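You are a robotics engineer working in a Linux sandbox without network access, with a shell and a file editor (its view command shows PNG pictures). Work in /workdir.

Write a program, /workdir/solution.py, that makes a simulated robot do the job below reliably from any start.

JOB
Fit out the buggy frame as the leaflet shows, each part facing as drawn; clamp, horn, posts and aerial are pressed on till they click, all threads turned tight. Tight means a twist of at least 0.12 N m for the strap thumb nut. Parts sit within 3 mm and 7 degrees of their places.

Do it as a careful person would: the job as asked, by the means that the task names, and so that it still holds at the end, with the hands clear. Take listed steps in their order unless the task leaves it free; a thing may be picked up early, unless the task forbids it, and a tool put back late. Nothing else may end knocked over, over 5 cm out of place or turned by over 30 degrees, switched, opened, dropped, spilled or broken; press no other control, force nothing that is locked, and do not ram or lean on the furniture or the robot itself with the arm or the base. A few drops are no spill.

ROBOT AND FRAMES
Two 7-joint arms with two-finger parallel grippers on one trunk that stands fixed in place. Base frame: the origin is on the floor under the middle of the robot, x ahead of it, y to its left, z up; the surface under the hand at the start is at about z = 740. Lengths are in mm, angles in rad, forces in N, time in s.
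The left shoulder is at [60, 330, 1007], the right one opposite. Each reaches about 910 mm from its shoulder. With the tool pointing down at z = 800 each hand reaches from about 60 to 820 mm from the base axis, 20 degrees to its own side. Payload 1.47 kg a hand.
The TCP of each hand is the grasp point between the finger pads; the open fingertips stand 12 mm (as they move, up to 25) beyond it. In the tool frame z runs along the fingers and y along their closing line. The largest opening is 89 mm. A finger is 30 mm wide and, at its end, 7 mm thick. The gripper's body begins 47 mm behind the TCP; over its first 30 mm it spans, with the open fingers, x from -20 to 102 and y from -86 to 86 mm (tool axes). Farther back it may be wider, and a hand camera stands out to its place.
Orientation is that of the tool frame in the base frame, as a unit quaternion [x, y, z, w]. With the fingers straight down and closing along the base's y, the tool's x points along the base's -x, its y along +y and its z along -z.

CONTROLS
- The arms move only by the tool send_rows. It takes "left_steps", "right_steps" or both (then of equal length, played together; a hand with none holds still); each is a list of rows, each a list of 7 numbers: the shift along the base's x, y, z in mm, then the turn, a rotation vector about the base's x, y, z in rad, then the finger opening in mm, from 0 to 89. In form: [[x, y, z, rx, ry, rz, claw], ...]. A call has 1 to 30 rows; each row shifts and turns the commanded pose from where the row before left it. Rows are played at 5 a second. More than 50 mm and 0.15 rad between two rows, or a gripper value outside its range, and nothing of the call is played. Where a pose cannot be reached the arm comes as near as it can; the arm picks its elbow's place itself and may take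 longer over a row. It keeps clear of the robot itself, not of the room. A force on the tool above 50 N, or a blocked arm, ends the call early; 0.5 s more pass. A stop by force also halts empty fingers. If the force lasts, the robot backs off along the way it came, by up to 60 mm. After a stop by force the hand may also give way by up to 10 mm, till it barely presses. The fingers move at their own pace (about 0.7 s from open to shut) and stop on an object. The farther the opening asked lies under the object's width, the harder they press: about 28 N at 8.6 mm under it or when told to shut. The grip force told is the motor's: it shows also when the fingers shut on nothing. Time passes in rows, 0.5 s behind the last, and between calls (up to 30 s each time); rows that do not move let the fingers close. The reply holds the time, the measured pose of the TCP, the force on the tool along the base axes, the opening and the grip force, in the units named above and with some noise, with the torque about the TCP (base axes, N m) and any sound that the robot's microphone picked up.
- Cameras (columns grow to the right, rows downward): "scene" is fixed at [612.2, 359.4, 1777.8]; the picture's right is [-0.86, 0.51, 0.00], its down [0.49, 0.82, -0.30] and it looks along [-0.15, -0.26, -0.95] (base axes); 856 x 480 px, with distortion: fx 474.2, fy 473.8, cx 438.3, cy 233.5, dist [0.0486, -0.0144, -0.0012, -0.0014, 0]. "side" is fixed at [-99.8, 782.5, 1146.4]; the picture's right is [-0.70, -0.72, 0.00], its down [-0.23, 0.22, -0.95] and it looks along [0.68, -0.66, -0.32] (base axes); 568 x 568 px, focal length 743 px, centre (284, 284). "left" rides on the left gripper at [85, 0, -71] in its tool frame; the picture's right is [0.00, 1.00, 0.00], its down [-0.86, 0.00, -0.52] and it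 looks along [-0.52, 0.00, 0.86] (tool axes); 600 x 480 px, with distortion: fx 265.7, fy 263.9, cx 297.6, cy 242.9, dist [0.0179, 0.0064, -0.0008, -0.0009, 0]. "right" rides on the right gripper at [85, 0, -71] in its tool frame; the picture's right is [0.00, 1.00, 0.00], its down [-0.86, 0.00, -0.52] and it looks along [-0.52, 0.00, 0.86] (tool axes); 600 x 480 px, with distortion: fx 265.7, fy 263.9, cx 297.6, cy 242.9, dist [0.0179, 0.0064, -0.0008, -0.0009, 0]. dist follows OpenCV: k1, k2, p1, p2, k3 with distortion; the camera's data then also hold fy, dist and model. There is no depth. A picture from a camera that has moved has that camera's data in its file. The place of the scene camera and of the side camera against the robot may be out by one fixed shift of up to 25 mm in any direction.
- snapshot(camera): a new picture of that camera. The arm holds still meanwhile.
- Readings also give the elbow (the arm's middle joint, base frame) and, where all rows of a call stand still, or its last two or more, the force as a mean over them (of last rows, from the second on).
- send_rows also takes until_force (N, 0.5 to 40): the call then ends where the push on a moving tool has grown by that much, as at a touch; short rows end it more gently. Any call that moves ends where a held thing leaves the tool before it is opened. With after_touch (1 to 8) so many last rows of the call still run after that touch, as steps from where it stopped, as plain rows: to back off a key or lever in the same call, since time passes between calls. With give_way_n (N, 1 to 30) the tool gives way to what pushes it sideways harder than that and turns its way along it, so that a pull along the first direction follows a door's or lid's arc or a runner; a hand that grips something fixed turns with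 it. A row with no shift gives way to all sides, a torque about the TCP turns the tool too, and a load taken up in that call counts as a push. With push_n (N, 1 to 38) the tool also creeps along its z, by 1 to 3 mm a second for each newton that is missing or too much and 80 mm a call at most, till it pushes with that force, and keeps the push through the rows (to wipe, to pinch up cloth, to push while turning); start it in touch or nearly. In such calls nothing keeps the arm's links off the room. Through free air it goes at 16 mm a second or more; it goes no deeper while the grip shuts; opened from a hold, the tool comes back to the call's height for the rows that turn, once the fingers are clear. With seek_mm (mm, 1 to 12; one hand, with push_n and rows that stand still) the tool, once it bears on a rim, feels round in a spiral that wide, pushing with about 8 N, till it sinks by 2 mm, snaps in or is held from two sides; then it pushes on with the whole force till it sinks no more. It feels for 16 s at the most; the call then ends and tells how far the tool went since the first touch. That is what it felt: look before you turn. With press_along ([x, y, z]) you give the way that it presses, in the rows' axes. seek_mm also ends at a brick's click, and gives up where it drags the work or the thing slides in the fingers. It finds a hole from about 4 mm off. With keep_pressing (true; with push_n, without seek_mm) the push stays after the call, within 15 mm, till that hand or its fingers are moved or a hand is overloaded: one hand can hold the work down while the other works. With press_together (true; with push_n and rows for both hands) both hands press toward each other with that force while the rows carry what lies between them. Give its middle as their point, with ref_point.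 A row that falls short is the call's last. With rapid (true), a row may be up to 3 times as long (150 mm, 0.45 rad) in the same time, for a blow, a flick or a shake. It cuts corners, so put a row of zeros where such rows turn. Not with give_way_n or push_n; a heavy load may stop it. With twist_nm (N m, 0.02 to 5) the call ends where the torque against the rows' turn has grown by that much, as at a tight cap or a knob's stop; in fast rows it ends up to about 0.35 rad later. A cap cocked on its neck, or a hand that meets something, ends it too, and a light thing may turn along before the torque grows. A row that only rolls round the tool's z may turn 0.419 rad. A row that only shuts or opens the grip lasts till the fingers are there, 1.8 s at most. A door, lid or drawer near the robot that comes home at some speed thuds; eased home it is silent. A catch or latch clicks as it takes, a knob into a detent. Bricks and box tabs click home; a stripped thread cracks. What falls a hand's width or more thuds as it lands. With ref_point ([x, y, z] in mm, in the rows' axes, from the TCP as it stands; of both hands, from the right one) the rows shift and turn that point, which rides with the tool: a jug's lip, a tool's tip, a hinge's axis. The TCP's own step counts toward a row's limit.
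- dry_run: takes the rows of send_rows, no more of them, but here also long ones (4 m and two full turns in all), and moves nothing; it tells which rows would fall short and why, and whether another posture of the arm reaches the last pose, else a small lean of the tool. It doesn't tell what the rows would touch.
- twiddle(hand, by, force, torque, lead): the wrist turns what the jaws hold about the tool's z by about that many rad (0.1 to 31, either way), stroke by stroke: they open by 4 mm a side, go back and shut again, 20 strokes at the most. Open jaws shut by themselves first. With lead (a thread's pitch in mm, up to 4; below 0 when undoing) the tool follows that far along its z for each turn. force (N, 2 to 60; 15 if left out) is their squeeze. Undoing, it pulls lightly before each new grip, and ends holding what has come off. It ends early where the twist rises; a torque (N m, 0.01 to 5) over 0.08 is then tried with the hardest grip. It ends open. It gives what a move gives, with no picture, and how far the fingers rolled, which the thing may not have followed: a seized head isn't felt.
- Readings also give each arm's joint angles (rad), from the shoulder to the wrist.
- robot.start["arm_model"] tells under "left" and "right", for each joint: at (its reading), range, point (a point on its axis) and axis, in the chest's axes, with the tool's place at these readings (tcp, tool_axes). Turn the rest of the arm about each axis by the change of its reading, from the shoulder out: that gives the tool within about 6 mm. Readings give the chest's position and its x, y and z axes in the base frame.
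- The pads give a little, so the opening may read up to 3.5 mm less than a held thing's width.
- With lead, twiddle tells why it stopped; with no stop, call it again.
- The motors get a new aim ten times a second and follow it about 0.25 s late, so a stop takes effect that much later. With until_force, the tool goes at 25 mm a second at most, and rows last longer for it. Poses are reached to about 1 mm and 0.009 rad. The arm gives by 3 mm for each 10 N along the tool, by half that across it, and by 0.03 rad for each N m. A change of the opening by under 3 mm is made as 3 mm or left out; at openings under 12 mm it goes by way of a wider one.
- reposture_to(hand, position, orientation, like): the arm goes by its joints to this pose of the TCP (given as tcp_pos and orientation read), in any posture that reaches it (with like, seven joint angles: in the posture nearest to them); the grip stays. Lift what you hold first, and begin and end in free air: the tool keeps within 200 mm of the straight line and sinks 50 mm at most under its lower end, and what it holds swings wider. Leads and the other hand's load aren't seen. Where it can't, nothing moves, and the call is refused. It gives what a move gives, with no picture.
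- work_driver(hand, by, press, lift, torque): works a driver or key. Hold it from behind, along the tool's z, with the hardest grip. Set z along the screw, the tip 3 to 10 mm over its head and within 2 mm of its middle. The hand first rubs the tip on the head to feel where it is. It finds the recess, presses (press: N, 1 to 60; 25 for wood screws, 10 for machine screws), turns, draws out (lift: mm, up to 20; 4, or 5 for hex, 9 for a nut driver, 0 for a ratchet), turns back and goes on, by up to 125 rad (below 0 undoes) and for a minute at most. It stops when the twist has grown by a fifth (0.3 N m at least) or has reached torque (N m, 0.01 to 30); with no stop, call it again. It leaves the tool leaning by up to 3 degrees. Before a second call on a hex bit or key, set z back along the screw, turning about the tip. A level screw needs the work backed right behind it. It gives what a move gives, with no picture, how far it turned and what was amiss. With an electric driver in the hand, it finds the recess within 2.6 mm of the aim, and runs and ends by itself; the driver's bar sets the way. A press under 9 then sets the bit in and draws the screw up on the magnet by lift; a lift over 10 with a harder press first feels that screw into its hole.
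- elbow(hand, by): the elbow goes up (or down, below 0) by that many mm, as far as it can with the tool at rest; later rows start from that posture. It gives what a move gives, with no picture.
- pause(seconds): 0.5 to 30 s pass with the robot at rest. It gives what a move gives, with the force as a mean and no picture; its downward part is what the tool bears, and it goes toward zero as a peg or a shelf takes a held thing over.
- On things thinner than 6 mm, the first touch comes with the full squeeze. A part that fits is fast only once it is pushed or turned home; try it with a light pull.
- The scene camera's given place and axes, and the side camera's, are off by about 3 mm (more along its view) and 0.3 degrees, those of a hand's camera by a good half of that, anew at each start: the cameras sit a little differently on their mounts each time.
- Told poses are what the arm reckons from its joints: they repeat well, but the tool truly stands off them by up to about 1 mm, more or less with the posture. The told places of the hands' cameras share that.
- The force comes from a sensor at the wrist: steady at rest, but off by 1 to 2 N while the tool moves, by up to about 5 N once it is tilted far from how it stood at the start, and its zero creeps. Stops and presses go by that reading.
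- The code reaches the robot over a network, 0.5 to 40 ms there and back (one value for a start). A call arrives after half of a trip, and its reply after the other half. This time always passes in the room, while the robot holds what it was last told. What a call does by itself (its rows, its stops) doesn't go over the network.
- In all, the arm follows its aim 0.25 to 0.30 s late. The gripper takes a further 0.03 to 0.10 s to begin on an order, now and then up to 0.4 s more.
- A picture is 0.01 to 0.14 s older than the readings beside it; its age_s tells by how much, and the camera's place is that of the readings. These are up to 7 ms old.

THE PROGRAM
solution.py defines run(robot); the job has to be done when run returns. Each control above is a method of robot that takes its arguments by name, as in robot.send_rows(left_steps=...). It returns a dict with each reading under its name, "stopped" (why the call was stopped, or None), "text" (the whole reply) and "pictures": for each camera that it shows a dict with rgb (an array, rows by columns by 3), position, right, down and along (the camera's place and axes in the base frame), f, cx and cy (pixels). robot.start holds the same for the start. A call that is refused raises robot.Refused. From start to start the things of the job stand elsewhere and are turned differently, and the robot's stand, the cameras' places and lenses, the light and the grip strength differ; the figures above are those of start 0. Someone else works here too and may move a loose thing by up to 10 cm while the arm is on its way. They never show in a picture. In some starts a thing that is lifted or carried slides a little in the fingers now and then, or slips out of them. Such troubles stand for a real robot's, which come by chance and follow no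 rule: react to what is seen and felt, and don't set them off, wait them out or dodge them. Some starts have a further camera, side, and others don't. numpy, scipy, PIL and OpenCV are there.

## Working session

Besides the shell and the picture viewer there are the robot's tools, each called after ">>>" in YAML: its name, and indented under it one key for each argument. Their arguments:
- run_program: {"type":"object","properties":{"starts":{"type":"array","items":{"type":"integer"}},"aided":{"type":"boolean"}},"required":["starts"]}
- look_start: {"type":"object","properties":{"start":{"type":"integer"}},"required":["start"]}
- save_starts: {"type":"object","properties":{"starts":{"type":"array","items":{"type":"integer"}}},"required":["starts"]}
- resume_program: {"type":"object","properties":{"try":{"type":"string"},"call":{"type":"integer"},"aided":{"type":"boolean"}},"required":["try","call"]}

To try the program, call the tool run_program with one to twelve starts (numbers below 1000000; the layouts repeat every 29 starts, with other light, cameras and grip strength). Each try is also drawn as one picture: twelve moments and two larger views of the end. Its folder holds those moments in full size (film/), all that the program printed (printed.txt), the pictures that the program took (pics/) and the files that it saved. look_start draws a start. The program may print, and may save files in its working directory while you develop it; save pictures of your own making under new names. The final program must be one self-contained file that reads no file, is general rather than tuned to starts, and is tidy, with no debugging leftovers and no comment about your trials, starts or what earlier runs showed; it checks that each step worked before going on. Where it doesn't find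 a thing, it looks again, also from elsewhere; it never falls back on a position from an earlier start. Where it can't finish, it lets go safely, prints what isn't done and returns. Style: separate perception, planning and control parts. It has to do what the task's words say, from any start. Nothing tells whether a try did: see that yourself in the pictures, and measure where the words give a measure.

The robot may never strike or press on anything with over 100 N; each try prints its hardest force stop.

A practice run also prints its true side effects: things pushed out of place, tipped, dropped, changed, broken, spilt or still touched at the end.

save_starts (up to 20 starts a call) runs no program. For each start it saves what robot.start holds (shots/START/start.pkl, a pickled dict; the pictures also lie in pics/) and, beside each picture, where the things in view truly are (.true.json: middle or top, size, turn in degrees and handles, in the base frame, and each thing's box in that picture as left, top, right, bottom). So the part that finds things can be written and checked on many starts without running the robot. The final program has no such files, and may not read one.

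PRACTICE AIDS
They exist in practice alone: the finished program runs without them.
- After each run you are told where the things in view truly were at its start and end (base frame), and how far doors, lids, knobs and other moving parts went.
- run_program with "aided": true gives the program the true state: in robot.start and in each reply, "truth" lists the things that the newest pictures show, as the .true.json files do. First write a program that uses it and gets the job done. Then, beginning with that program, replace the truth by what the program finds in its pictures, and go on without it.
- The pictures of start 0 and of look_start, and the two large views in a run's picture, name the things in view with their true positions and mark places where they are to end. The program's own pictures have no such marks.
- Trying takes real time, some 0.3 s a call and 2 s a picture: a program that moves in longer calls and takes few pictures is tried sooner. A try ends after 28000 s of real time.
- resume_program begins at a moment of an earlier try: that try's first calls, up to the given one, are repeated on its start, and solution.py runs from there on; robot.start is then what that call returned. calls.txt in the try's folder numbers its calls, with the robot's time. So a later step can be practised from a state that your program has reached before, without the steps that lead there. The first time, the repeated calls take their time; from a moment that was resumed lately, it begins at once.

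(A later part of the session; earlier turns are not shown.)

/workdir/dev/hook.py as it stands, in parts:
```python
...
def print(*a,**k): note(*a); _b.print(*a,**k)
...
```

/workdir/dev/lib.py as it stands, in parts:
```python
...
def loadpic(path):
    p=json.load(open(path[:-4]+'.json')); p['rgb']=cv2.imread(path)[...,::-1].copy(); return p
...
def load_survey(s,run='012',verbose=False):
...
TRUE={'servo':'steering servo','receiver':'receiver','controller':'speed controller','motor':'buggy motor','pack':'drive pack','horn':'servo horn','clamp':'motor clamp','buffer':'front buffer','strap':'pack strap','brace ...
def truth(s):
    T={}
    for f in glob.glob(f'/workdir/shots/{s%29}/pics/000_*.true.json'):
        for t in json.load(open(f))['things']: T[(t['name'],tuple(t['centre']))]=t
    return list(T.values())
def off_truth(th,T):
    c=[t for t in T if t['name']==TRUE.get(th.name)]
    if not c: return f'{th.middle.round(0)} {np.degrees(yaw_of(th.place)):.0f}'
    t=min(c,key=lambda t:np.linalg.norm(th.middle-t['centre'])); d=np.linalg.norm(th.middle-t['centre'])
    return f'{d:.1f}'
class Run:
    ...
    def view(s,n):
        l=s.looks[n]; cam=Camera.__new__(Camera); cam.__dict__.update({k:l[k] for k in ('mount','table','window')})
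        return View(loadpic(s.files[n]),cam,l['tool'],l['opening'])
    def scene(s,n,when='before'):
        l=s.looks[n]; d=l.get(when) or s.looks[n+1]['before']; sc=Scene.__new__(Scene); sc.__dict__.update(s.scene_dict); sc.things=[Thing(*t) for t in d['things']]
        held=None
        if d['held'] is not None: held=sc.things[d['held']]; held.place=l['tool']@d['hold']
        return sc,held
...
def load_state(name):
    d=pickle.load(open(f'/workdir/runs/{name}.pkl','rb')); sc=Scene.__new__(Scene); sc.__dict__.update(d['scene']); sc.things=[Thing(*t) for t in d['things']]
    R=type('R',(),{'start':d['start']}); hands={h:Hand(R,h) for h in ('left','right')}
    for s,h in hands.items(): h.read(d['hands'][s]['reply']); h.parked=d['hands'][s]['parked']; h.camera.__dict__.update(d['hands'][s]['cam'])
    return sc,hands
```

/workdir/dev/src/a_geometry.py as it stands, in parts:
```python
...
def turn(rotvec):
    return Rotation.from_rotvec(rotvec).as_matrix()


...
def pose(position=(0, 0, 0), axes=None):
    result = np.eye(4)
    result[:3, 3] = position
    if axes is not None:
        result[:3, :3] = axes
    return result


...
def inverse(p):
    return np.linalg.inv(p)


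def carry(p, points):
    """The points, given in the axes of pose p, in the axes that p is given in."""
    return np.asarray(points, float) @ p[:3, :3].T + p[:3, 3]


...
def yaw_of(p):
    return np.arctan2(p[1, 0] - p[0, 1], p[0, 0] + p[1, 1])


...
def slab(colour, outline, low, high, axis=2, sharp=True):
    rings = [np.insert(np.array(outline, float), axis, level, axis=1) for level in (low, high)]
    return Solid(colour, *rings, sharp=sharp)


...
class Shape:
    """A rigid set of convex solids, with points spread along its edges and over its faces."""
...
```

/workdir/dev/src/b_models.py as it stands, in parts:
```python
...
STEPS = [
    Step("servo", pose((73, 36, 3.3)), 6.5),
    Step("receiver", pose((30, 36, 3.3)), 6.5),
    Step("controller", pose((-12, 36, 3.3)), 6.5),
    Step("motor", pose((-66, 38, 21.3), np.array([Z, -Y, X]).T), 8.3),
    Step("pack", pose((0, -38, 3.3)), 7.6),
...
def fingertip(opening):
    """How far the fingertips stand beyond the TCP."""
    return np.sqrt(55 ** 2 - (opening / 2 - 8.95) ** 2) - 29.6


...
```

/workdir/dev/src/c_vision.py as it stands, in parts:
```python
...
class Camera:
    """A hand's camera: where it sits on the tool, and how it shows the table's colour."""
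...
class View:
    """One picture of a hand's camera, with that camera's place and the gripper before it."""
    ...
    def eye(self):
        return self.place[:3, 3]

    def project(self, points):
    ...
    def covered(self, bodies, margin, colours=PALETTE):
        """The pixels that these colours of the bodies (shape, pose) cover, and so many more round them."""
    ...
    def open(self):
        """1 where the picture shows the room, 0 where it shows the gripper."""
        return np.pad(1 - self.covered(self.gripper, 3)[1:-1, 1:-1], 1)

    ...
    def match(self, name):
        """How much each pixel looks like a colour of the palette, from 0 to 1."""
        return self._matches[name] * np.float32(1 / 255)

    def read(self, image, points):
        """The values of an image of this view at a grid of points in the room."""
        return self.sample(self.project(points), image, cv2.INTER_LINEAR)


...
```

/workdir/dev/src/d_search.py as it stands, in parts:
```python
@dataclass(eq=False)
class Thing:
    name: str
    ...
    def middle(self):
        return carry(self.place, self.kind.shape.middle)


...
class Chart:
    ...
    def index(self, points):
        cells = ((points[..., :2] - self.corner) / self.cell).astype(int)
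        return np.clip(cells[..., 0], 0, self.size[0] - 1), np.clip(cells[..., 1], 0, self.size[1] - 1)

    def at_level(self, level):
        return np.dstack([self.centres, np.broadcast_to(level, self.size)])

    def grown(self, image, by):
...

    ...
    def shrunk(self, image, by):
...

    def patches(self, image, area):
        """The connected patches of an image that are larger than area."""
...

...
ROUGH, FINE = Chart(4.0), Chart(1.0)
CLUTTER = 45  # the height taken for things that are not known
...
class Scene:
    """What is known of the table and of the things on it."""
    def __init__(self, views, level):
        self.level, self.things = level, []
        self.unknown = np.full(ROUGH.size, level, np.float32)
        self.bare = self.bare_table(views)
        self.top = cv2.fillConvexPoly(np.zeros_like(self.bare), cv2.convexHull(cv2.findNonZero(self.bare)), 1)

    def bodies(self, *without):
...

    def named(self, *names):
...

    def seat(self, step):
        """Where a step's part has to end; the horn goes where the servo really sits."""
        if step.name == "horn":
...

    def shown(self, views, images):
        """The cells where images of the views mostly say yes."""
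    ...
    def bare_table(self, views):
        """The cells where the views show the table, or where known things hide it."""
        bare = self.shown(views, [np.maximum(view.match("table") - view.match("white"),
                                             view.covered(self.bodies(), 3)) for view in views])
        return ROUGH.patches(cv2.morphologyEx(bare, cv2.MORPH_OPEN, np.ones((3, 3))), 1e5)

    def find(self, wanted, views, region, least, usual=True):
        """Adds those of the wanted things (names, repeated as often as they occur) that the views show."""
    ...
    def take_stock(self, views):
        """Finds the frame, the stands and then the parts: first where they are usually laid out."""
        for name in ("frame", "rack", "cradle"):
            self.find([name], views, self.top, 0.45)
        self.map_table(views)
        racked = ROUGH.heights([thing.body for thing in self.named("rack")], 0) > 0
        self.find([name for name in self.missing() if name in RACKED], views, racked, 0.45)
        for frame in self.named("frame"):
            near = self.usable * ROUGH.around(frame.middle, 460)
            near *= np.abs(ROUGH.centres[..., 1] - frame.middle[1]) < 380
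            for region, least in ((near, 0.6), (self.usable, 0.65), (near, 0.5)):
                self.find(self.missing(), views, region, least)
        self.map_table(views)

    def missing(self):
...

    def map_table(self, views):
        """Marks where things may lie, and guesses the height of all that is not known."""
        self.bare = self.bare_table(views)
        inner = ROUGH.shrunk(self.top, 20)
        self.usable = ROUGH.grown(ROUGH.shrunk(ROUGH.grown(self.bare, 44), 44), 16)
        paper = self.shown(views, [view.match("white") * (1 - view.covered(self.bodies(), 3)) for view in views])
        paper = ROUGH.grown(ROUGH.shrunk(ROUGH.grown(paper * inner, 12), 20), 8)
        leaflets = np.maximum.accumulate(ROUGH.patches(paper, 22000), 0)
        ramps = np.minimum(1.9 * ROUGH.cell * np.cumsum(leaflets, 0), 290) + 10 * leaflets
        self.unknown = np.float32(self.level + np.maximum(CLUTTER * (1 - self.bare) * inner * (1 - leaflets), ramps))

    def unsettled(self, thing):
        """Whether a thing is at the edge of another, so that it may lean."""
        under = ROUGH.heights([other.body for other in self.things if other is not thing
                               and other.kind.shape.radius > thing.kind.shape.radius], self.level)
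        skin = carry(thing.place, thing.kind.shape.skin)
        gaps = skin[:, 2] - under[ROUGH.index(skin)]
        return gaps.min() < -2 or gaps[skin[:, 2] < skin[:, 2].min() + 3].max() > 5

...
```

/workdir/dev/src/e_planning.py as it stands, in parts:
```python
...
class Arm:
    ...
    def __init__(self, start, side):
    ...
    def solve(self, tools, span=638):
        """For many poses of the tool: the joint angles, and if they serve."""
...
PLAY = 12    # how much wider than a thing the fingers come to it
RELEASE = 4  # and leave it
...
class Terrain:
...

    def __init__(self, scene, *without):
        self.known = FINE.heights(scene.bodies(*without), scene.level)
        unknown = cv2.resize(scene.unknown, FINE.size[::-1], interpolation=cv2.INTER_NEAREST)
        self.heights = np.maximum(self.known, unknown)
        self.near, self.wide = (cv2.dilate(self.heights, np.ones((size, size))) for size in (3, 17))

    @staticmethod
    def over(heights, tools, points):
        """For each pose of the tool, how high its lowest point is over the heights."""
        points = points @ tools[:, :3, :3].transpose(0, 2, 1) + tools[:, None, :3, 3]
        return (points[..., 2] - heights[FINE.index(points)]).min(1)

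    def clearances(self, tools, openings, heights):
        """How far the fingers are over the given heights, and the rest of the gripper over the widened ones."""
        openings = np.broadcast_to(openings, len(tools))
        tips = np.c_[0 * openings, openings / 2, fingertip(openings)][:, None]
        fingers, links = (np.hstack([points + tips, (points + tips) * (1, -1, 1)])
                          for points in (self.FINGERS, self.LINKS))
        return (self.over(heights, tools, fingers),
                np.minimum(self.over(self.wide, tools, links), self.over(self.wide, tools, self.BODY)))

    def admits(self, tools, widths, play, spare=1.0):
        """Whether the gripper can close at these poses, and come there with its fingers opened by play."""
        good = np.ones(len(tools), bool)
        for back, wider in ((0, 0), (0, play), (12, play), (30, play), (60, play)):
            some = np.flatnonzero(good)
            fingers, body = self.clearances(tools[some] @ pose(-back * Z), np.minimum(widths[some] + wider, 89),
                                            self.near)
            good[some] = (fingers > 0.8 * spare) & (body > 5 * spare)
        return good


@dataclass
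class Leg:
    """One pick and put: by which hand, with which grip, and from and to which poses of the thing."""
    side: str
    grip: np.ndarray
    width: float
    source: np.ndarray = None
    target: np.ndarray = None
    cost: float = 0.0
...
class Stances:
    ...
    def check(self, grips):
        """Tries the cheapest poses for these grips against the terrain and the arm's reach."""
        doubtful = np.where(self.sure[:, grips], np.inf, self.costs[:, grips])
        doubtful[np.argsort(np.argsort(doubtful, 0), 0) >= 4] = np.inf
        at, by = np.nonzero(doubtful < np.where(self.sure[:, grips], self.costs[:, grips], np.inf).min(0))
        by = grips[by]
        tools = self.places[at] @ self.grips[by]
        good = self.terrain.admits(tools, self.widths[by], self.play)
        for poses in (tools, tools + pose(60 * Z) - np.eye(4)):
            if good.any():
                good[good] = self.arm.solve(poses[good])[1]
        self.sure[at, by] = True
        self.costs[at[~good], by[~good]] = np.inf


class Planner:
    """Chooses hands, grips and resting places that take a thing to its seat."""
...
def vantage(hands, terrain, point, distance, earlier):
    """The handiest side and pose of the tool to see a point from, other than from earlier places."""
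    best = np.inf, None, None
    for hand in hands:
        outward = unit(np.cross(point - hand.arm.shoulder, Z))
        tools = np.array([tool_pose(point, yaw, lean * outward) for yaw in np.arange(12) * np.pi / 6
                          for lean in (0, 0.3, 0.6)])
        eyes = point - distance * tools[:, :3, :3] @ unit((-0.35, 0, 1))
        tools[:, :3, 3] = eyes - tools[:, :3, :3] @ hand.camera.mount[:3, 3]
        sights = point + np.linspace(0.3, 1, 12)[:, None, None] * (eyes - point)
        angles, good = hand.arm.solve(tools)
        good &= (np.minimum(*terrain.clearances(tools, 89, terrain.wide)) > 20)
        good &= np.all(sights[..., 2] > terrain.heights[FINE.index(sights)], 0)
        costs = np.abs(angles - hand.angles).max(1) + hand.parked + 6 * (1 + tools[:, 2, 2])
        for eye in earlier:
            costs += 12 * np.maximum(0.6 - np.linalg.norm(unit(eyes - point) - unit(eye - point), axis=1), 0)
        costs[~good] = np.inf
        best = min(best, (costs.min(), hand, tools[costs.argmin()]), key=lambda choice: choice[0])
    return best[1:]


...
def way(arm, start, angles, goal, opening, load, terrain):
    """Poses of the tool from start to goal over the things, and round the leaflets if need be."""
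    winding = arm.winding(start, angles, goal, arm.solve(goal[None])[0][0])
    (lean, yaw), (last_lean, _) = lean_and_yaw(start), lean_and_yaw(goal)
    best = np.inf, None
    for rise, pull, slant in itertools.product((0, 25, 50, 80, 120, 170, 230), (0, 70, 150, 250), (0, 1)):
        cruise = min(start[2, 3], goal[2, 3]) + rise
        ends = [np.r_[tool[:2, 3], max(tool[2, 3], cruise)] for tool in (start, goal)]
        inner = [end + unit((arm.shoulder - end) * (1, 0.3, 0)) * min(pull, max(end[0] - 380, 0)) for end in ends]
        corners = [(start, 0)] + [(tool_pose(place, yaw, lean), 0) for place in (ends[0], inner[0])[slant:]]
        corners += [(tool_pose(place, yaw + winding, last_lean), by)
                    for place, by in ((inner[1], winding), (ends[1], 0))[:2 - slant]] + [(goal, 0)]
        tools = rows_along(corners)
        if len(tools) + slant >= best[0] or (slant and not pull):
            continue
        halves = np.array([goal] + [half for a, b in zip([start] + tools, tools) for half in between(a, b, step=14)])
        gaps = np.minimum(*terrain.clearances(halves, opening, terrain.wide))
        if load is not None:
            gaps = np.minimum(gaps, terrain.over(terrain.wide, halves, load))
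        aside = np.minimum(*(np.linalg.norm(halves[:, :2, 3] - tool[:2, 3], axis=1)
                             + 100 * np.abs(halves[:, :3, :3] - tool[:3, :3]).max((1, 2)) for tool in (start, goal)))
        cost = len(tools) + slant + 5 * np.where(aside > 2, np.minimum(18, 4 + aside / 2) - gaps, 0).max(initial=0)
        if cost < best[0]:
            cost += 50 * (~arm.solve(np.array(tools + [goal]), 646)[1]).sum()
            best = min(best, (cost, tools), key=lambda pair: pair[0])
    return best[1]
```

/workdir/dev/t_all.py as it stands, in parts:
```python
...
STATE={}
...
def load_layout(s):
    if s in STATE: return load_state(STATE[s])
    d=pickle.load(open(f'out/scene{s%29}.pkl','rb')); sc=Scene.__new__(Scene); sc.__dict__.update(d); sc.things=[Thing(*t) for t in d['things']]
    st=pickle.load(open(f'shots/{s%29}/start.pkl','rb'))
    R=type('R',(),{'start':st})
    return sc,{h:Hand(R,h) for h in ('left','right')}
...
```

View /workdir/out/m1.png

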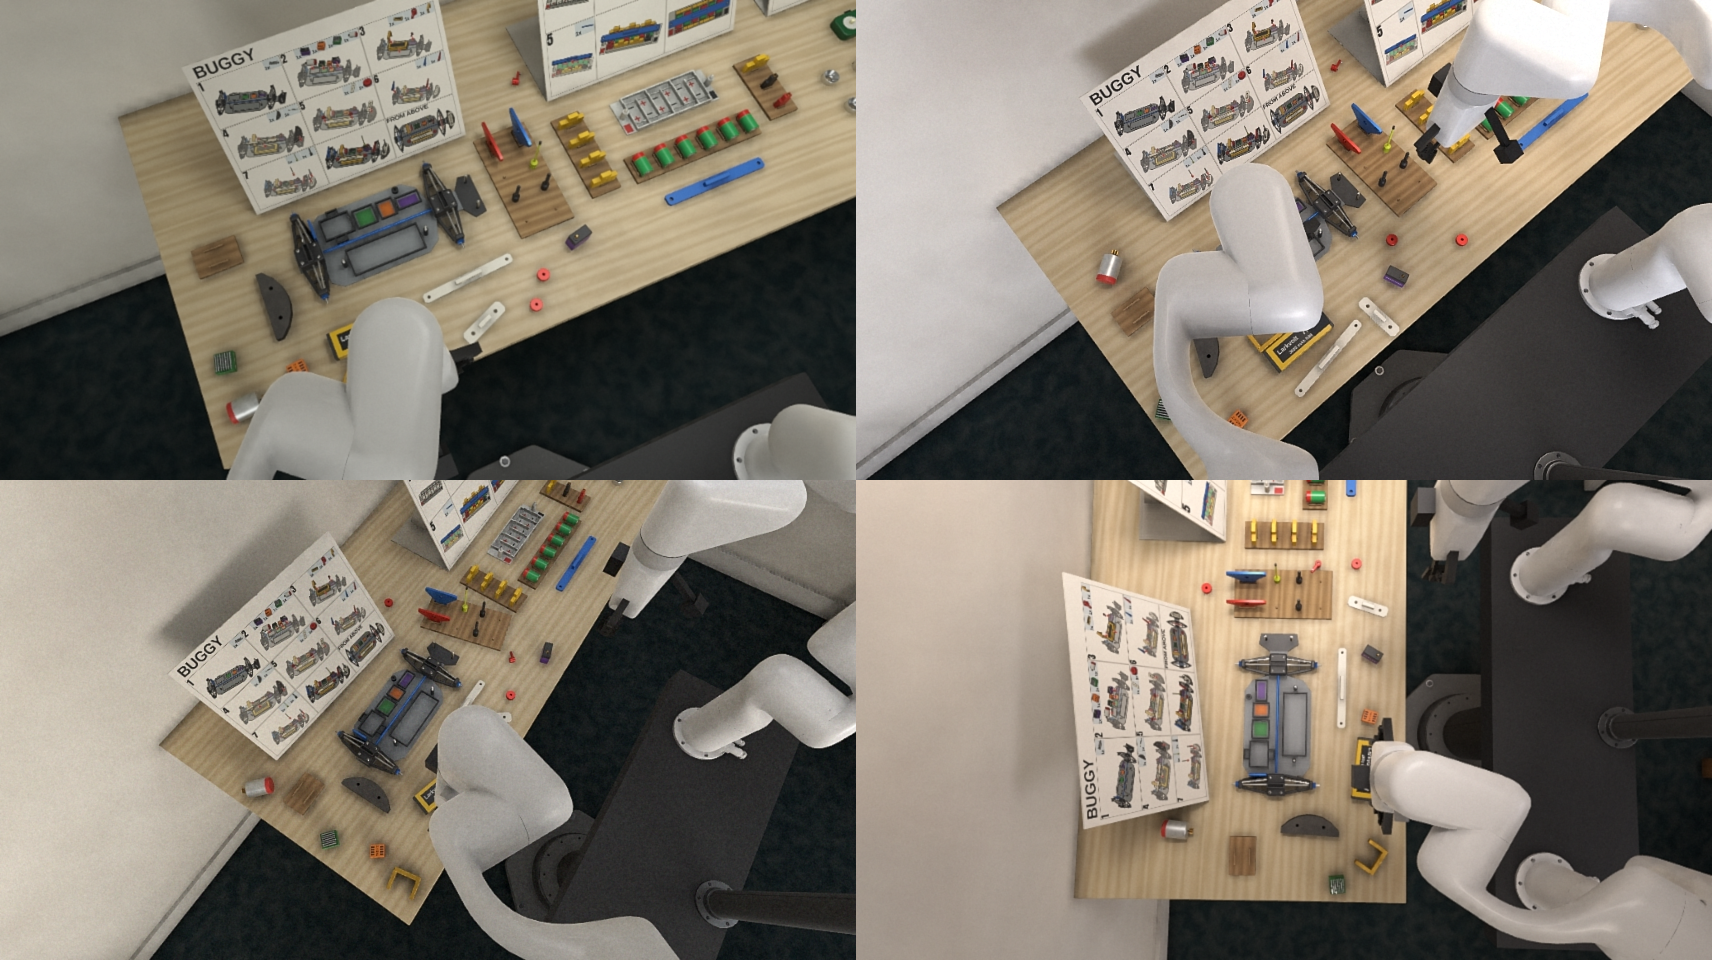

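```bash
cd /workdir; cat > dev/t_why.py <<'E'
from t_plan import *
def why(sc,hands,th,step,seat=False):
    P=Planner(hands,sc,th,step)
    for side in hands:
        S=(P.seats if seat else P.picks)[side]
        at,by=np.nonzero(np.isfinite(S.costs)); 
        if len(at)>3000: k=np.random.choice(len(at),3000,replace=False); at,by=at[k],by[k]
        if not len(at): print('  ',side,'nothing passes the filter'); continue
        tools=S.places[at]@P.grips[by]; w=P.widths[by]
        ik=S.arm.solve(tools)[1]&S.arm.solve(tools+pose(60*Z)-np.eye(4))[1]
        ikb=S.arm.solve(tools,650)[1]&S.arm.solve(tools@pose(-60*Z),650)[1]
        res=[]
        for play in (S.play,6):
            F=[];B=[]
            for back,wider in ((0,0),(0,play),(12,play),(30,play),(60,play)):
                f,b=P.terrain.clearances(tools@pose(-back*Z),np.minimum(w+wider,89),P.terrain.near); F.append(f);B.append(b)
            F=np.min(F,0);B=np.min(B,0); res.append((F,B))
        tilt=np.degrees(np.arccos(np.clip(-tools[:,2,2],-1,1)))
        print('  ',side,len(at),'ik',ik.sum(),'ikb',ikb.sum(),'min tilt',tilt[ikb].min(initial=99).round(),end=' ')
        for F,B in res:
            ok=(F>0.8); print('| fingers ok',ok.sum(),'&ikb',(ok&ikb).sum(),'best body',B[ok&ikb].max(initial=-99).round(1),'best fingers',F[ikb&(B>5)].max(initial=-99).round(1),'all',(ok&ikb&(B>5)).sum(),end=' ')
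        print()
if __name__=='__main__':
  for a in sys.argv[1:]:
    s,i,*seat=a.split(':'); s,i=int(s),int(i)
    sc,hands=load_layout(s)
    for step in STEPS[:i+1]:
        th=[t for t in sc.named(step.name) if not t.seated]
        th=min(th,key=lambda t:np.linalg.norm(t.middle-sc.seat(step)[:3,3]))
        if step is not STEPS[i]: th.place=sc.seat(step); th.seated=True
    print(s,step.name,th.middle.round(),th.place[2,:3].round(2),'unsettled',sc.unsettled(th)); why(sc,hands,th,step,bool(seat))
E
export OMP_NUM_THREADS=1 OPENBLAS_NUM_THREADS=1; ulimit -v 1800000; timeout 300 python3 dev/t_why.py 7:5 15:5 18:5 16:6 8:1 24:11 11:7:s 19:7:s
```

```text
7 horn [ 877. -267.  745.] [ 0.99  0.15 -0.  ] unsettled False
   left nothing passes the filter
   right 40 ik 21 ikb 27 min tilt 31.0 | fingers ok 18 &ikb 18 best body -3.1 best fingers -99.0 all 0 | fingers ok 16 &ikb 16 best body -3.1 best fingers -99.0 all 0 
15 horn [ 761. -255.  745.] [ 0.99  0.15 -0.  ] unsettled False
   left 15 ik 0 ikb 0 min tilt 99.0 | fingers ok 0 &ikb 0 best body -99.0 best fingers -99.0 all 0 | fingers ok 0 &ikb 0 best body -99.0 best fingers -99.0 all 0 
   right 130 ik 94 ikb 112 min tilt 0.0 | fingers ok 54 &ikb 52 best body -99.0 best fingers -99.0 all 0 | fingers ok 68 &ikb 66 best body -99.0 best fingers -99.0 all 0 
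18 horn [ 551. -344.  748.] [ 0. -0.  1.] unsettled False
   left 124 ik 35 ikb 46 min tilt 30.0 | fingers ok 0 &ikb 0 best body -99.0 best fingers -2.6 all 0 | fingers ok 0 &ikb 0 best body -99.0 best fingers -2.6 all 0 
   right 815 ik 712 ikb 682 min tilt 0.0 | fingers ok 0 &ikb 0 best body -99.0 best fingers -0.1 all 0 | fingers ok 2 &ikb 2 best body 2.6 best fingers 0.5 all 0 
16 clamp [796. 234. 748.] [-1.  0.  0.] unsettled False
   left 30 ik 2 ikb 2 min tilt 10.0 | fingers ok 24 &ikb 2 best body -90.0 best fingers -99.0 all 0 | fingers ok 24 &ikb 2 best body -90.0 best fingers -99.0 all 0 
   right nothing passes the filter
8 receiver [822.  99. 749.] [0. 0. 1.] unsettled False
   left 322 ik 108 ikb 168 min tilt 20.0 | fingers ok 0 &ikb 0 best body -99.0 best fingers -99.0 all 0 | fingers ok 0 &ikb 0 best body -99.0 best fingers -99.0 all 0 
   right 110 ik 0 ikb 48 min tilt 60.0 | fingers ok 0 &ikb 0 best body -99.0 best fingers -99.0 all 0 | fingers ok 0 &ikb 0 best body -99.0 best fingers -99.0 all 0 
24 nut [ 881. -227.  746.] [-0.  0.  1.] unsettled False
   left nothing passes the filter
   right 456 ik 148 ikb 244 min tilt 30.0 | fingers ok 264 &ikb 160 best body 15.0 best fingers 3.0 all 4 | fingers ok 262 &ikb 164 best body 15.0 best fingers 3.0 all 6 
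11 buffer [632. 111. 749.] [ 0. -0.  1.] unsettled False
   left 27 ik 0 ikb 6 min tilt 60.0 | fingers ok 0 &ikb 0 best body -99.0 best fingers -10.6 all 0 | fingers ok 0 &ikb 0 best body -99.0 best fingers -10.5 all 0 
   right 335 ik 106 ikb 97 min tilt 0.0 | fingers ok 0 &ikb 0 best body -99.0 best fingers -10.0 all 0 | fingers ok 0 &ikb 0 best body -99.0 best fingers -9.7 all 0 
19 buffer [454. 220. 749.] [0. 0. 1.] unsettled False
   left 254 ik 224 ikb 230 min tilt 0.0 | fingers ok 0 &ikb 0 best body -99.0 best fingers -9.9 all 0 | fingers ok 0 &ikb 0 best body -99.0 best fingers -9.6 all 0 
   right 404 ik 129 ikb 129 min tilt 0.0 | fingers ok 0 &ikb 0 best body -99.0 best fingers -9.9 all 0 | fingers ok 0 &ikb 0 best body -99.0 best fingers -9.6 all 0 
```

```bash
cd /workdir; python3 - <<'E'
p='dev/src/d_search.py'; s=open(p).read()
a=s.index("    def map_table(self, views):"); b=s.index("    def unsettled(self, thing):")
s=s[:a]+'''    def find_leaflets(self, views):
        """Finds the leaflets' stands, each by the straight near edge of a large patch of paper."""
        paper = self.shown(views, [view.match("white") * (1 - view.covered(self.bodies(), 3)) for view in views])
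        paper = ROUGH.grown(ROUGH.shrunk(ROUGH.grown(paper * ROUGH.shrunk(self.top, 20), 12), 20), 8)
        count, labels = cv2.connectedComponents(ROUGH.patches(paper, 22000))
        for patch in (labels == label for label in range(1, count)):
            columns = np.flatnonzero(patch.any(0))
            front = ROUGH.at_level(self.level)[patch.argmax(0)[columns], columns]
            lines = []
            for yaw in np.radians(np.arange(-30, 30, 0.5)):
                depth, along, _ = (front @ turn(Z * yaw)).T
                near = np.percentile(depth, 20)
                on = np.abs(depth - near) < 6
                lines.append((np.maximum(6 - np.abs(depth - near), 0).sum(), yaw, near, along[on]))
            _, yaw, near, along = max(lines, key=lambda line: line[0])
            self.leaflets.append((leaflet_shape(along.min() - 4, along.max() + 4),
                                  pose(self.level * Z, turn(Z * yaw)) @ pose((near - 4) * X)))

    def map_table(self, views):
        """Marks where things may lie, and guesses the height of all that is not known."""
        self.bare = self.bare_table(views)
        self.usable = ROUGH.grown(ROUGH.shrunk(ROUGH.grown(self.bare, 44), 44), 16)
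        self.unknown = np.float32(self.level + CLUTTER * (1 - self.bare) * ROUGH.shrunk(self.top, 20))
        for shape, place in self.leaflets:
            depth, along, _ = carry(inverse(place), ROUGH.at_level(self.level)).transpose(2, 0, 1)
            under = (depth > 0) & (along > shape.lows[0, 1]) & (along < shape.highs[0, 1])
            self.unknown[under] = self.level + np.minimum(10 + LEAFLET_SLOPE * depth[under], LEAFLET_HEIGHT)
            self.usable[under] = 0

'''+s[b:]
s=s.replace('''        self.level, self.things = level, []
''','''        self.level, self.things, self.leaflets = level, [], []
''')
s=s.replace('''view.covered(self.bodies(), 3)) for view in views])
        return ROUGH.patches''','''view.covered(self.bodies() + self.leaflets, 3)) for view in views])
        return ROUGH.patches''')
s=s.replace('''            self.find([name], views, self.top, 0.45)
        self.map_table(views)
''','''            self.find([name], views, self.top, 0.45)
        self.find_leaflets(views)
        self.map_table(views)
''')
open(p,'w').write(s)
p='dev/src/b_models.py'; s=open(p).read()
s=s.replace('''@dataclass
class Kind:''','''LEAFLET_HEIGHT, LEAFLET_SLOPE = 300, 1.9


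def leaflet_shape(right, left):
    """A leaflet on its stand: it leans back along x from its lower edge."""
    top = LEAFLET_HEIGHT / LEAFLET_SLOPE
    return Shape([slab("white", [(0, 0), (top, 0), (top, LEAFLET_HEIGHT)], right, left, axis=1, sharp=False)], 40)


@dataclass
class Kind:''')
open(p,'w').write(s)
E
cat > dev/t_leaf.py <<'E'
from t_all import *
def survey_views(s):
    if s in STATE:
        r=Run(STATE[s].split('/')[0]); sc,h=load_state(STATE[s]); V=[]
        for n in range(12):
            l=r.looks[n]; cam=Camera.__new__(Camera); cam.__dict__.update(h[l['side']].camera.__dict__)
            V.append(View(loadpic(r.files[n]),cam,l['tool'],l['opening']))
        return V
    return load_survey(s)[1]
if __name__=='__main__':
  ims=[]
  for s in [int(a) for a in sys.argv[1:]]:
    V=survey_views(s); sc,h=load_layout(s); sc.leaflets=[]; keep=sc.things; sc.things=sc.named('frame','rack','cradle'); sc.find_leaflets(V)
    print(s,[(p[:2,3].round(),round(np.degrees(yaw_of(p)),1),round(sh.lows[0,1]),round(sh.highs[0,1]),round(sh.highs[0,1]-sh.lows[0,1])) for sh,p in sc.leaflets])
    for n in (2,9,10):
        v=V[n]; im=np.clip(v.rgb[...,::-1],0,255).astype(np.uint8).copy()
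        for sh,p in sc.leaflets:
            so=sh.solids[0]; a,b=carry(p,so.bottom),carry(p,so.top)
            for u,w in ((a[0],b[0]),(a[0],a[2]),(b[0],b[2]),(a[2],b[2]),(a[0],a[1]),(b[0],b[1])):
                P=u+np.linspace(0,1,60)[:,None]*(w-u); P=P[(P-v.eye)@v.place[:3,2]>20]
                for q in v.project(P): cv2.circle(im,tuple(int(t) for t in np.clip(q,-999,999)),1,(0,0,255),-1)
        ims.append(cv2.resize(im,None,fx=0.8,fy=0.8))
  cv2.imwrite('out/m1.png',np.vstack([np.hstack(ims[i:i+3]) for i in range(0,len(ims),3)]))
E
export OMP_NUM_THREADS=1 OPENBLAS_NUM_THREADS=1; ulimit -v 1800000; timeout 300 python3 dev/t_leaf.py 15 8 16
```

```text
15 [(array([650.,   0.]), np.float64(0.0), -734, -302, 432), (array([700., -12.]), np.float64(-1.0), -174, 258, 432)]
8 [(array([750.,   0.]), np.float64(0.0), -734, -502, 232), (array([766.,  47.]), np.float64(3.5), -414, 11, 425)]
16 [(array([650.,   0.]), np.float64(0.0), -738, -450, 288), (array([695., -73.]), np.float64(-6.0), -185, 245, 430)]
```

View /workdir/out/m1.png

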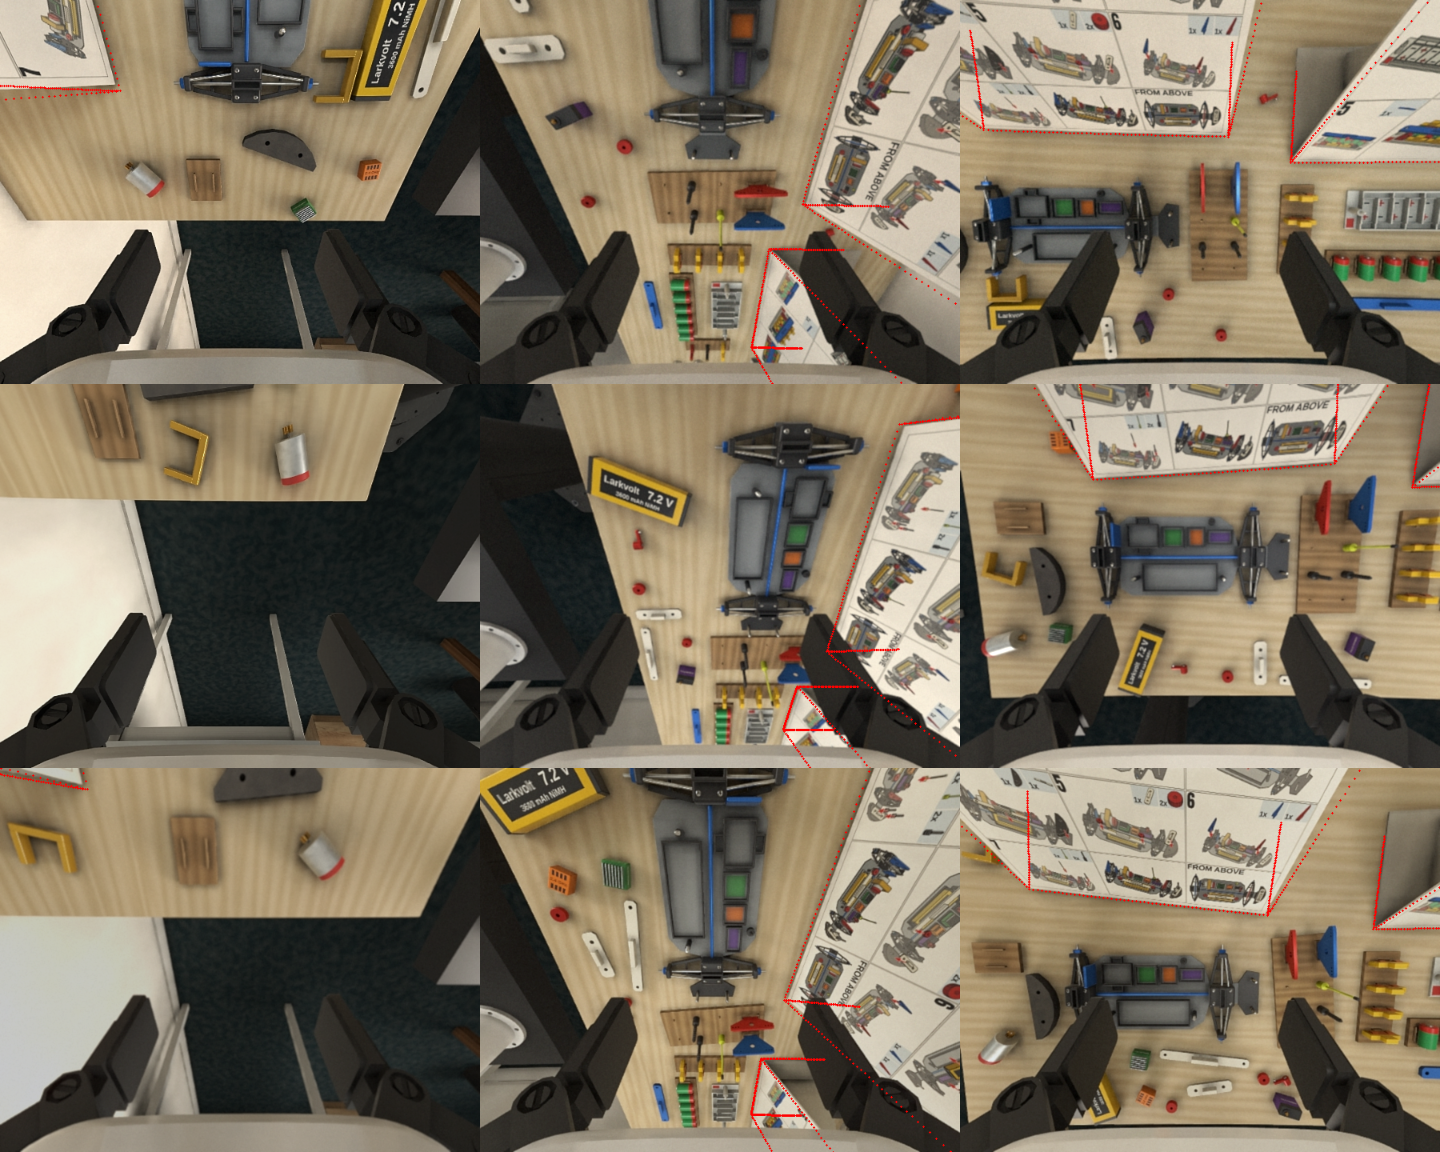

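```bash
cd /workdir; python3 - <<'E'
p='dev/src/e_planning.py'; s=open(p).read()
a=s.index("    def __init__(self, scene, *without):"); b=s.index("@dataclass\nclass Leg:")
s=s[:a]+'''    def __init__(self, scene, *without):
        unknown = cv2.resize(scene.unknown, FINE.size[::-1], interpolation=cv2.INTER_NEAREST)
        self.heights = np.maximum(FINE.heights(scene.bodies(*without), scene.level), unknown)
        self.near, self.middling, self.wide = (cv2.dilate(self.heights, np.ones((size, size), np.uint8))
                                               for size in (3, 7, 17))

    @staticmethod
    def over(heights, tools, points):
        """For each pose of the tool, how high its lowest point is over the heights."""
        points = points @ tools[:, :3, :3].transpose(0, 2, 1) + tools[:, None, :3, 3]
        return (points[..., 2] - heights[FINE.index(points)]).min(1)

    def clearances(self, tools, openings, for_fingers, for_body):
        """How far the fingers, and the rest of the gripper, are over the heights given for them."""
        openings = np.broadcast_to(openings, len(tools))
        tips = np.c_[0 * openings, openings / 2, fingertip(openings)][:, None]
        fingers, links = (np.hstack([points + tips, (points + tips) * (1, -1, 1)])
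                          for points in (self.FINGERS, self.LINKS))
        return (self.over(for_fingers, tools, fingers),
                np.minimum(self.over(for_body, tools, links), self.over(for_body, tools, self.BODY)))

    def gaps(self, tools, opening):
        """How far the whole gripper is over all that is near it."""
        return np.minimum(*self.clearances(tools, opening, self.wide, self.wide))

    def admits(self, tools, widths, play, tight=False):
        """Whether the gripper can close at these poses, and come there with its fingers opened by play."""
        heights, spare = ((self.heights, self.middling), 0.3) if tight else ((self.near, self.wide), 1.0)
        good = np.ones(len(tools), bool)
        for back, wider in ((0, 0), (0, play), (12, play), (30, play), (60, play)):
            some = np.flatnonzero(good)
            fingers, body = self.clearances(tools[some] @ pose(-back * Z), np.minimum(widths[some] + wider, 89),
                                            *heights)
            good[some] = (fingers > 0.8 * spare) & (body > 5 * spare)
        return good

    def room(self, tool, width):
        """By how much the fingers can open round a thing at this pose; 0 if they hardly can."""
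        return next((play for play in (PLAY, 8, 6, RELEASE)
                     if self.admits(tool[None], np.array([width]), play, tight=True)), 0)


'''+s[b:]
s=s.replace('''        good = self.terrain.admits(tools, self.widths[by], self.play)
        for poses in (tools, tools + pose(60 * Z) - np.eye(4)):
            if good.any():
                good[good] = self.arm.solve(poses[good])[1]
        self.sure[at, by] = True
        self.costs[at[~good], by[~good]] = np.inf
''','''        good = self.terrain.admits(tools, self.widths[by], min(self.play, 6), tight=True)
        for poses in (tools, tools + pose(40 * Z) - np.eye(4)):
            if good.any():
                good[good] = self.arm.solve(poses[good])[1]
        self.sure[at, by] = True
        self.costs[at[~good], by[~good]] = np.inf
        self.costs[at[good], by[good]] += 4 * ~self.terrain.admits(tools[good], self.widths[by[good]], self.play)
''')
s=s.replace("good &= (np.minimum(*terrain.clearances(tools, 89, terrain.wide)) > 20)","good &= terrain.gaps(tools, 89) > 20")
s=s.replace("gaps = np.minimum(*terrain.clearances(halves, opening, terrain.wide))","gaps = terrain.gaps(halves, opening)")
open(p,'w').write(s)
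E
cat > dev/t_stock.py <<'E'
from t_leaf import *
for s in [int(a) for a in sys.argv[1:]]:
    V=survey_views(s); T=truth(s); t0=time.time()
    sc=Scene(V,740.); sc.take_stock(V)
    print(s,round(time.time()-t0),'missing',sc.missing(),[round(sh.highs[0,1]-sh.lows[0,1]) for sh,p in sc.leaflets],'|'.join(f'{t.name} {t.score:.2f} {off_truth(t,T)}' for t in sc.things if t.score<0.55 or (t.name in TRUE and float(off_truth(t,T))>5)),flush=True)
    pickle.dump(sc.__dict__|{'things':[(t.name,t.place,t.score) for t in sc.things]},open(f'out/scene{s%29}.pkl','wb'))
E
python3 - <<'E'
p='/workdir/dev/t_all.py'; s=open(p).read()
s=s.replace("    if s in STATE: return load_state(STATE[s])\n","")
open(p,'w').write(s)
p='/workdir/dev/t_leaf.py'; s=open(p).read()
open(p,'w').write(s)
E
export OMP_NUM_THREADS=1 OPENBLAS_NUM_THREADS=1; ulimit -v 1800000; timeout 560 python3 dev/t_stock.py $(seq 0 2 28) > out/p0.txt 2>&1 & timeout 560 python3 dev/t_stock.py $(seq 1 2 27) > out/p1.txt 2>&1; wait; sort -n out/p0.txt out/p1.txt
```

```text
0 26 missing [] [429, 436] 
1 22 missing [] [360, 420] 
2 22 missing [] [228, 418] 
3 29 missing [] [432, 424] 
4 23 missing [] [418, 324] motor 0.62 6.7
5 24 missing [] [316, 426] tall stay 0.51 1.1
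6 25 missing ['motor'] [372, 422] 
7 22 missing [] [428, 428] tall stay 0.77 5.8
8 20 missing [] [232, 425] 
9 21 missing [] [316, 428] 
10 23 missing [] [360] 
11 25 missing [] [232, 425] motor 0.53 5.2
12 26 missing [] [264, 426] 
13 25 missing [] [320, 425] 
14 24 missing [] [308, 431] tall stay 0.52 2.0|controller 0.53 1.9
15 24 missing [] [432, 432] 
16 24 missing [] [288, 430] 
17 23 missing [] [224, 428] 
18 21 missing [] [316, 424] 
19 24 missing [] [268, 429] controller 0.54 1.8
20 25 missing [] [316, 424] 
21 27 missing [] [288, 420] 
22 24 missing [] [216, 424] 
23 28 missing [] [368, 428] 
24 24 missing [] [316, 430] 
25 24 missing [] [264, 427] 
26 24 missing [] [706] tall stay 0.49 1.4
27 26 missing [] [224, 424] 
28 25 missing ['servo'] [324] 
```

```bash
cd /workdir; python3 - <<'E'
p='dev/src/d_search.py'; s=open(p).read()
a=s.index("        count, labels = cv2.connectedComponents(ROUGH.patches(paper, 22000))"); b=s.index("    def map_table(self, views):")
s=s[:a]+'''        paper = ROUGH.patches(paper, 22000)
        columns = np.flatnonzero(paper.any(0))
        front = ROUGH.at_level(self.level)[paper.argmax(0)[columns], columns]
        while len(front):
            lines = []
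            for yaw in np.radians(np.arange(-30, 30, 0.5)):
                depth, along, _ = (front @ turn(Z * yaw)).T
                near = depth[np.maximum(6 - np.abs(depth - depth[:, None]), 0).sum(1).argmax()]
                on = np.flatnonzero(np.abs(depth - near) < 6)
                on = max(np.split(on, np.flatnonzero(np.diff(along[on]) > 60) + 1), key=len)
                lines.append(((6 - np.abs(depth[on] - near)).sum(), yaw, near, on, along[on]))
            _, yaw, near, on, along = max(lines, key=lambda line: line[0])
            if len(on) * ROUGH.cell < 120:
                break
            self.leaflets.append((leaflet_shape(along.min() - 4, along.max() + 4),
                                  pose(self.level * Z, turn(Z * yaw)) @ pose((near - 4) * X)))
            front = np.delete(front, np.s_[on[0]:on[-1] + 1], 0)

'''+s[b:]
s=s.replace('each by the straight near edge of a large patch of paper','each by a straight stretch of the near edge of all that is paper')
open(p,'w').write(s)
E
export OMP_NUM_THREADS=1 OPENBLAS_NUM_THREADS=1; ulimit -v 1800000; timeout 300 python3 dev/t_leaf.py 10 26 28; timeout 200 python3 dev/t_stock.py 10 26 > out/p0.txt 2>&1 & timeout 200 python3 dev/t_stock.py 28 > out/p1.txt 2>&1; wait; cat out/p0.txt out/p1.txt;  timeout 200 python3 dev/t_plan.py x $(seq 0 2 28) > out/p0.txt 2>&1 & timeout 200 python3 dev/t_plan.py x $(seq 1 2 27) > out/p1.txt 2>&1; wait; sort -n out/p0.txt out/p1.txt
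```

```text
10 [(array([789.,  34.]), np.float64(2.5), -333, 99, 432), (array([750.,   0.]), np.float64(0.0), -706, -346, 360), (array([955., -25.]), np.float64(-1.5), 219, 435, 216)]
26 [(array([655., -80.]), np.float64(-7.0), -194, 229, 423), (array([598.,   0.]), np.float64(0.0), -726, -414, 312)]
28 [(array([623.,  38.]), np.float64(3.5), -333, 100, 433), (array([602.,   0.]), np.float64(0.0), -730, -406, 324)]
10 26 missing [] [432, 360, 216] 
26 23 missing [] [423, 312] tall stay 0.49 1.4
28 26 missing ['servo'] [433, 324] 
0 4 horn l32:0/67(11)l14:0/0(1) | clamp l60:40/50(10) | nut r22:10/10(5)l22:0/0(1)
1 4 horn l32:0/67(11)r14:0/0(1) | clamp r60:40/50(9) | nut r22:10/10(4)l22:0/0(1)
2 2 motor l36:25/20(8) | horn r32:60/30(15) | clamp l60:40/50(9)
3 4 horn r32:0/0(5)l32:60/30(13) | clamp l60:40/50(10) | nut l22:0/0(3)l22:0/0(1) | nut r22:10/10(4)l22:0/0(1)
4 3 horn r32:0/67(12)r14:0/0(1) | clamp l60:30/60(14) | nut r22:10/10(4)r22:0/0(1)
5 3 horn r32:40/40(10)r32:60/30(11) | clamp l60:50/40(9)
6 2 motor MISSING | horn r32:50/40(20) | clamp l60:30/60(14)
7 3 horn NONE | clamp l60:60/30(9) | tall stay r5:10/10(1)l5:0/0(0)
8 3 receiver NONE | horn r32:60/30(11) | clamp l60:0/0(2)l60:50/40(9)
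9 3 horn r14:1/1(5)r32:60/30(11) | clamp l60:40/50(9)
10 2 horn r32:50/40(20) | clamp l60:50/40(10) | buffer l41:10/10(10)
11 3 horn r32:60/30(11) | clamp l60:10/10(4)l60:50/40(9) | buffer r41:10/10(8)
12 4 horn l32:0/67(10)r14:0/0(1) | clamp r60:20/70(13)l60:0/0(-0) | nut l22:10/10(4)l22:0/0(1)
13 2 horn r32:50/40(20) | clamp l60:40/50(10)
14 4 horn r32:60/30(16) | clamp r60:40/50(10) | nut r22:10/10(4)r22:0/0(1)
15 4 horn NONE | clamp r60:40/50(13)
16 4 horn r14:1/1(5)r32:60/30(16) | clamp NONE
17 4 horn r14:1/1(5)r32:60/30(16) | clamp l60:60/30(9)
18 3 motor l36:33/30(12) | horn r14:0/0(8) | clamp l60:0/0(1)l60:50/40(9) | nut r22:10/10(4)r22:0/0(1)
19 5 horn r32:0/0(5)r32:60/30(16) | clamp l60:40/50(9) | nut r22:0/0(3)l22:0/0(1)
20 3 horn l32:0/67(10)r14:0/0(2) | clamp l60:50/40(9)
21 4 horn r14:1/1(6)r32:60/30(12) | clamp l60:60/30(9) | nut r22:10/10(5)l22:0/0(1)
22 3 horn r32:60/30(12) | clamp l60:60/30(9) | nut r22:0/0(3)r22:0/0(1)
23 3 horn r14:9/9(8)r32:60/30(11) | clamp l60:40/50(9)
24 4 motor l36:30/0(13) | horn r32:60/30(12) | clamp l60:60/30(9) | buffer l41:0/0(1)r41:0/0(2) | nut NONE
25 4 horn r32:0/67(12)r14:0/0(1) | clamp r60:40/50(9) | nut l22:0/0(2)r22:0/0(1)
26 3 horn l32:0/67(11)l14:0/0(1) | clamp l60:30/60(13)
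27 3 horn l32:20/20(8)r32:60/30(15) | clamp r60:60/30(9)
28 3 servo MISSING | horn r32:0/67(11)l14:0/0(1) | clamp r60:40/50(10)
```

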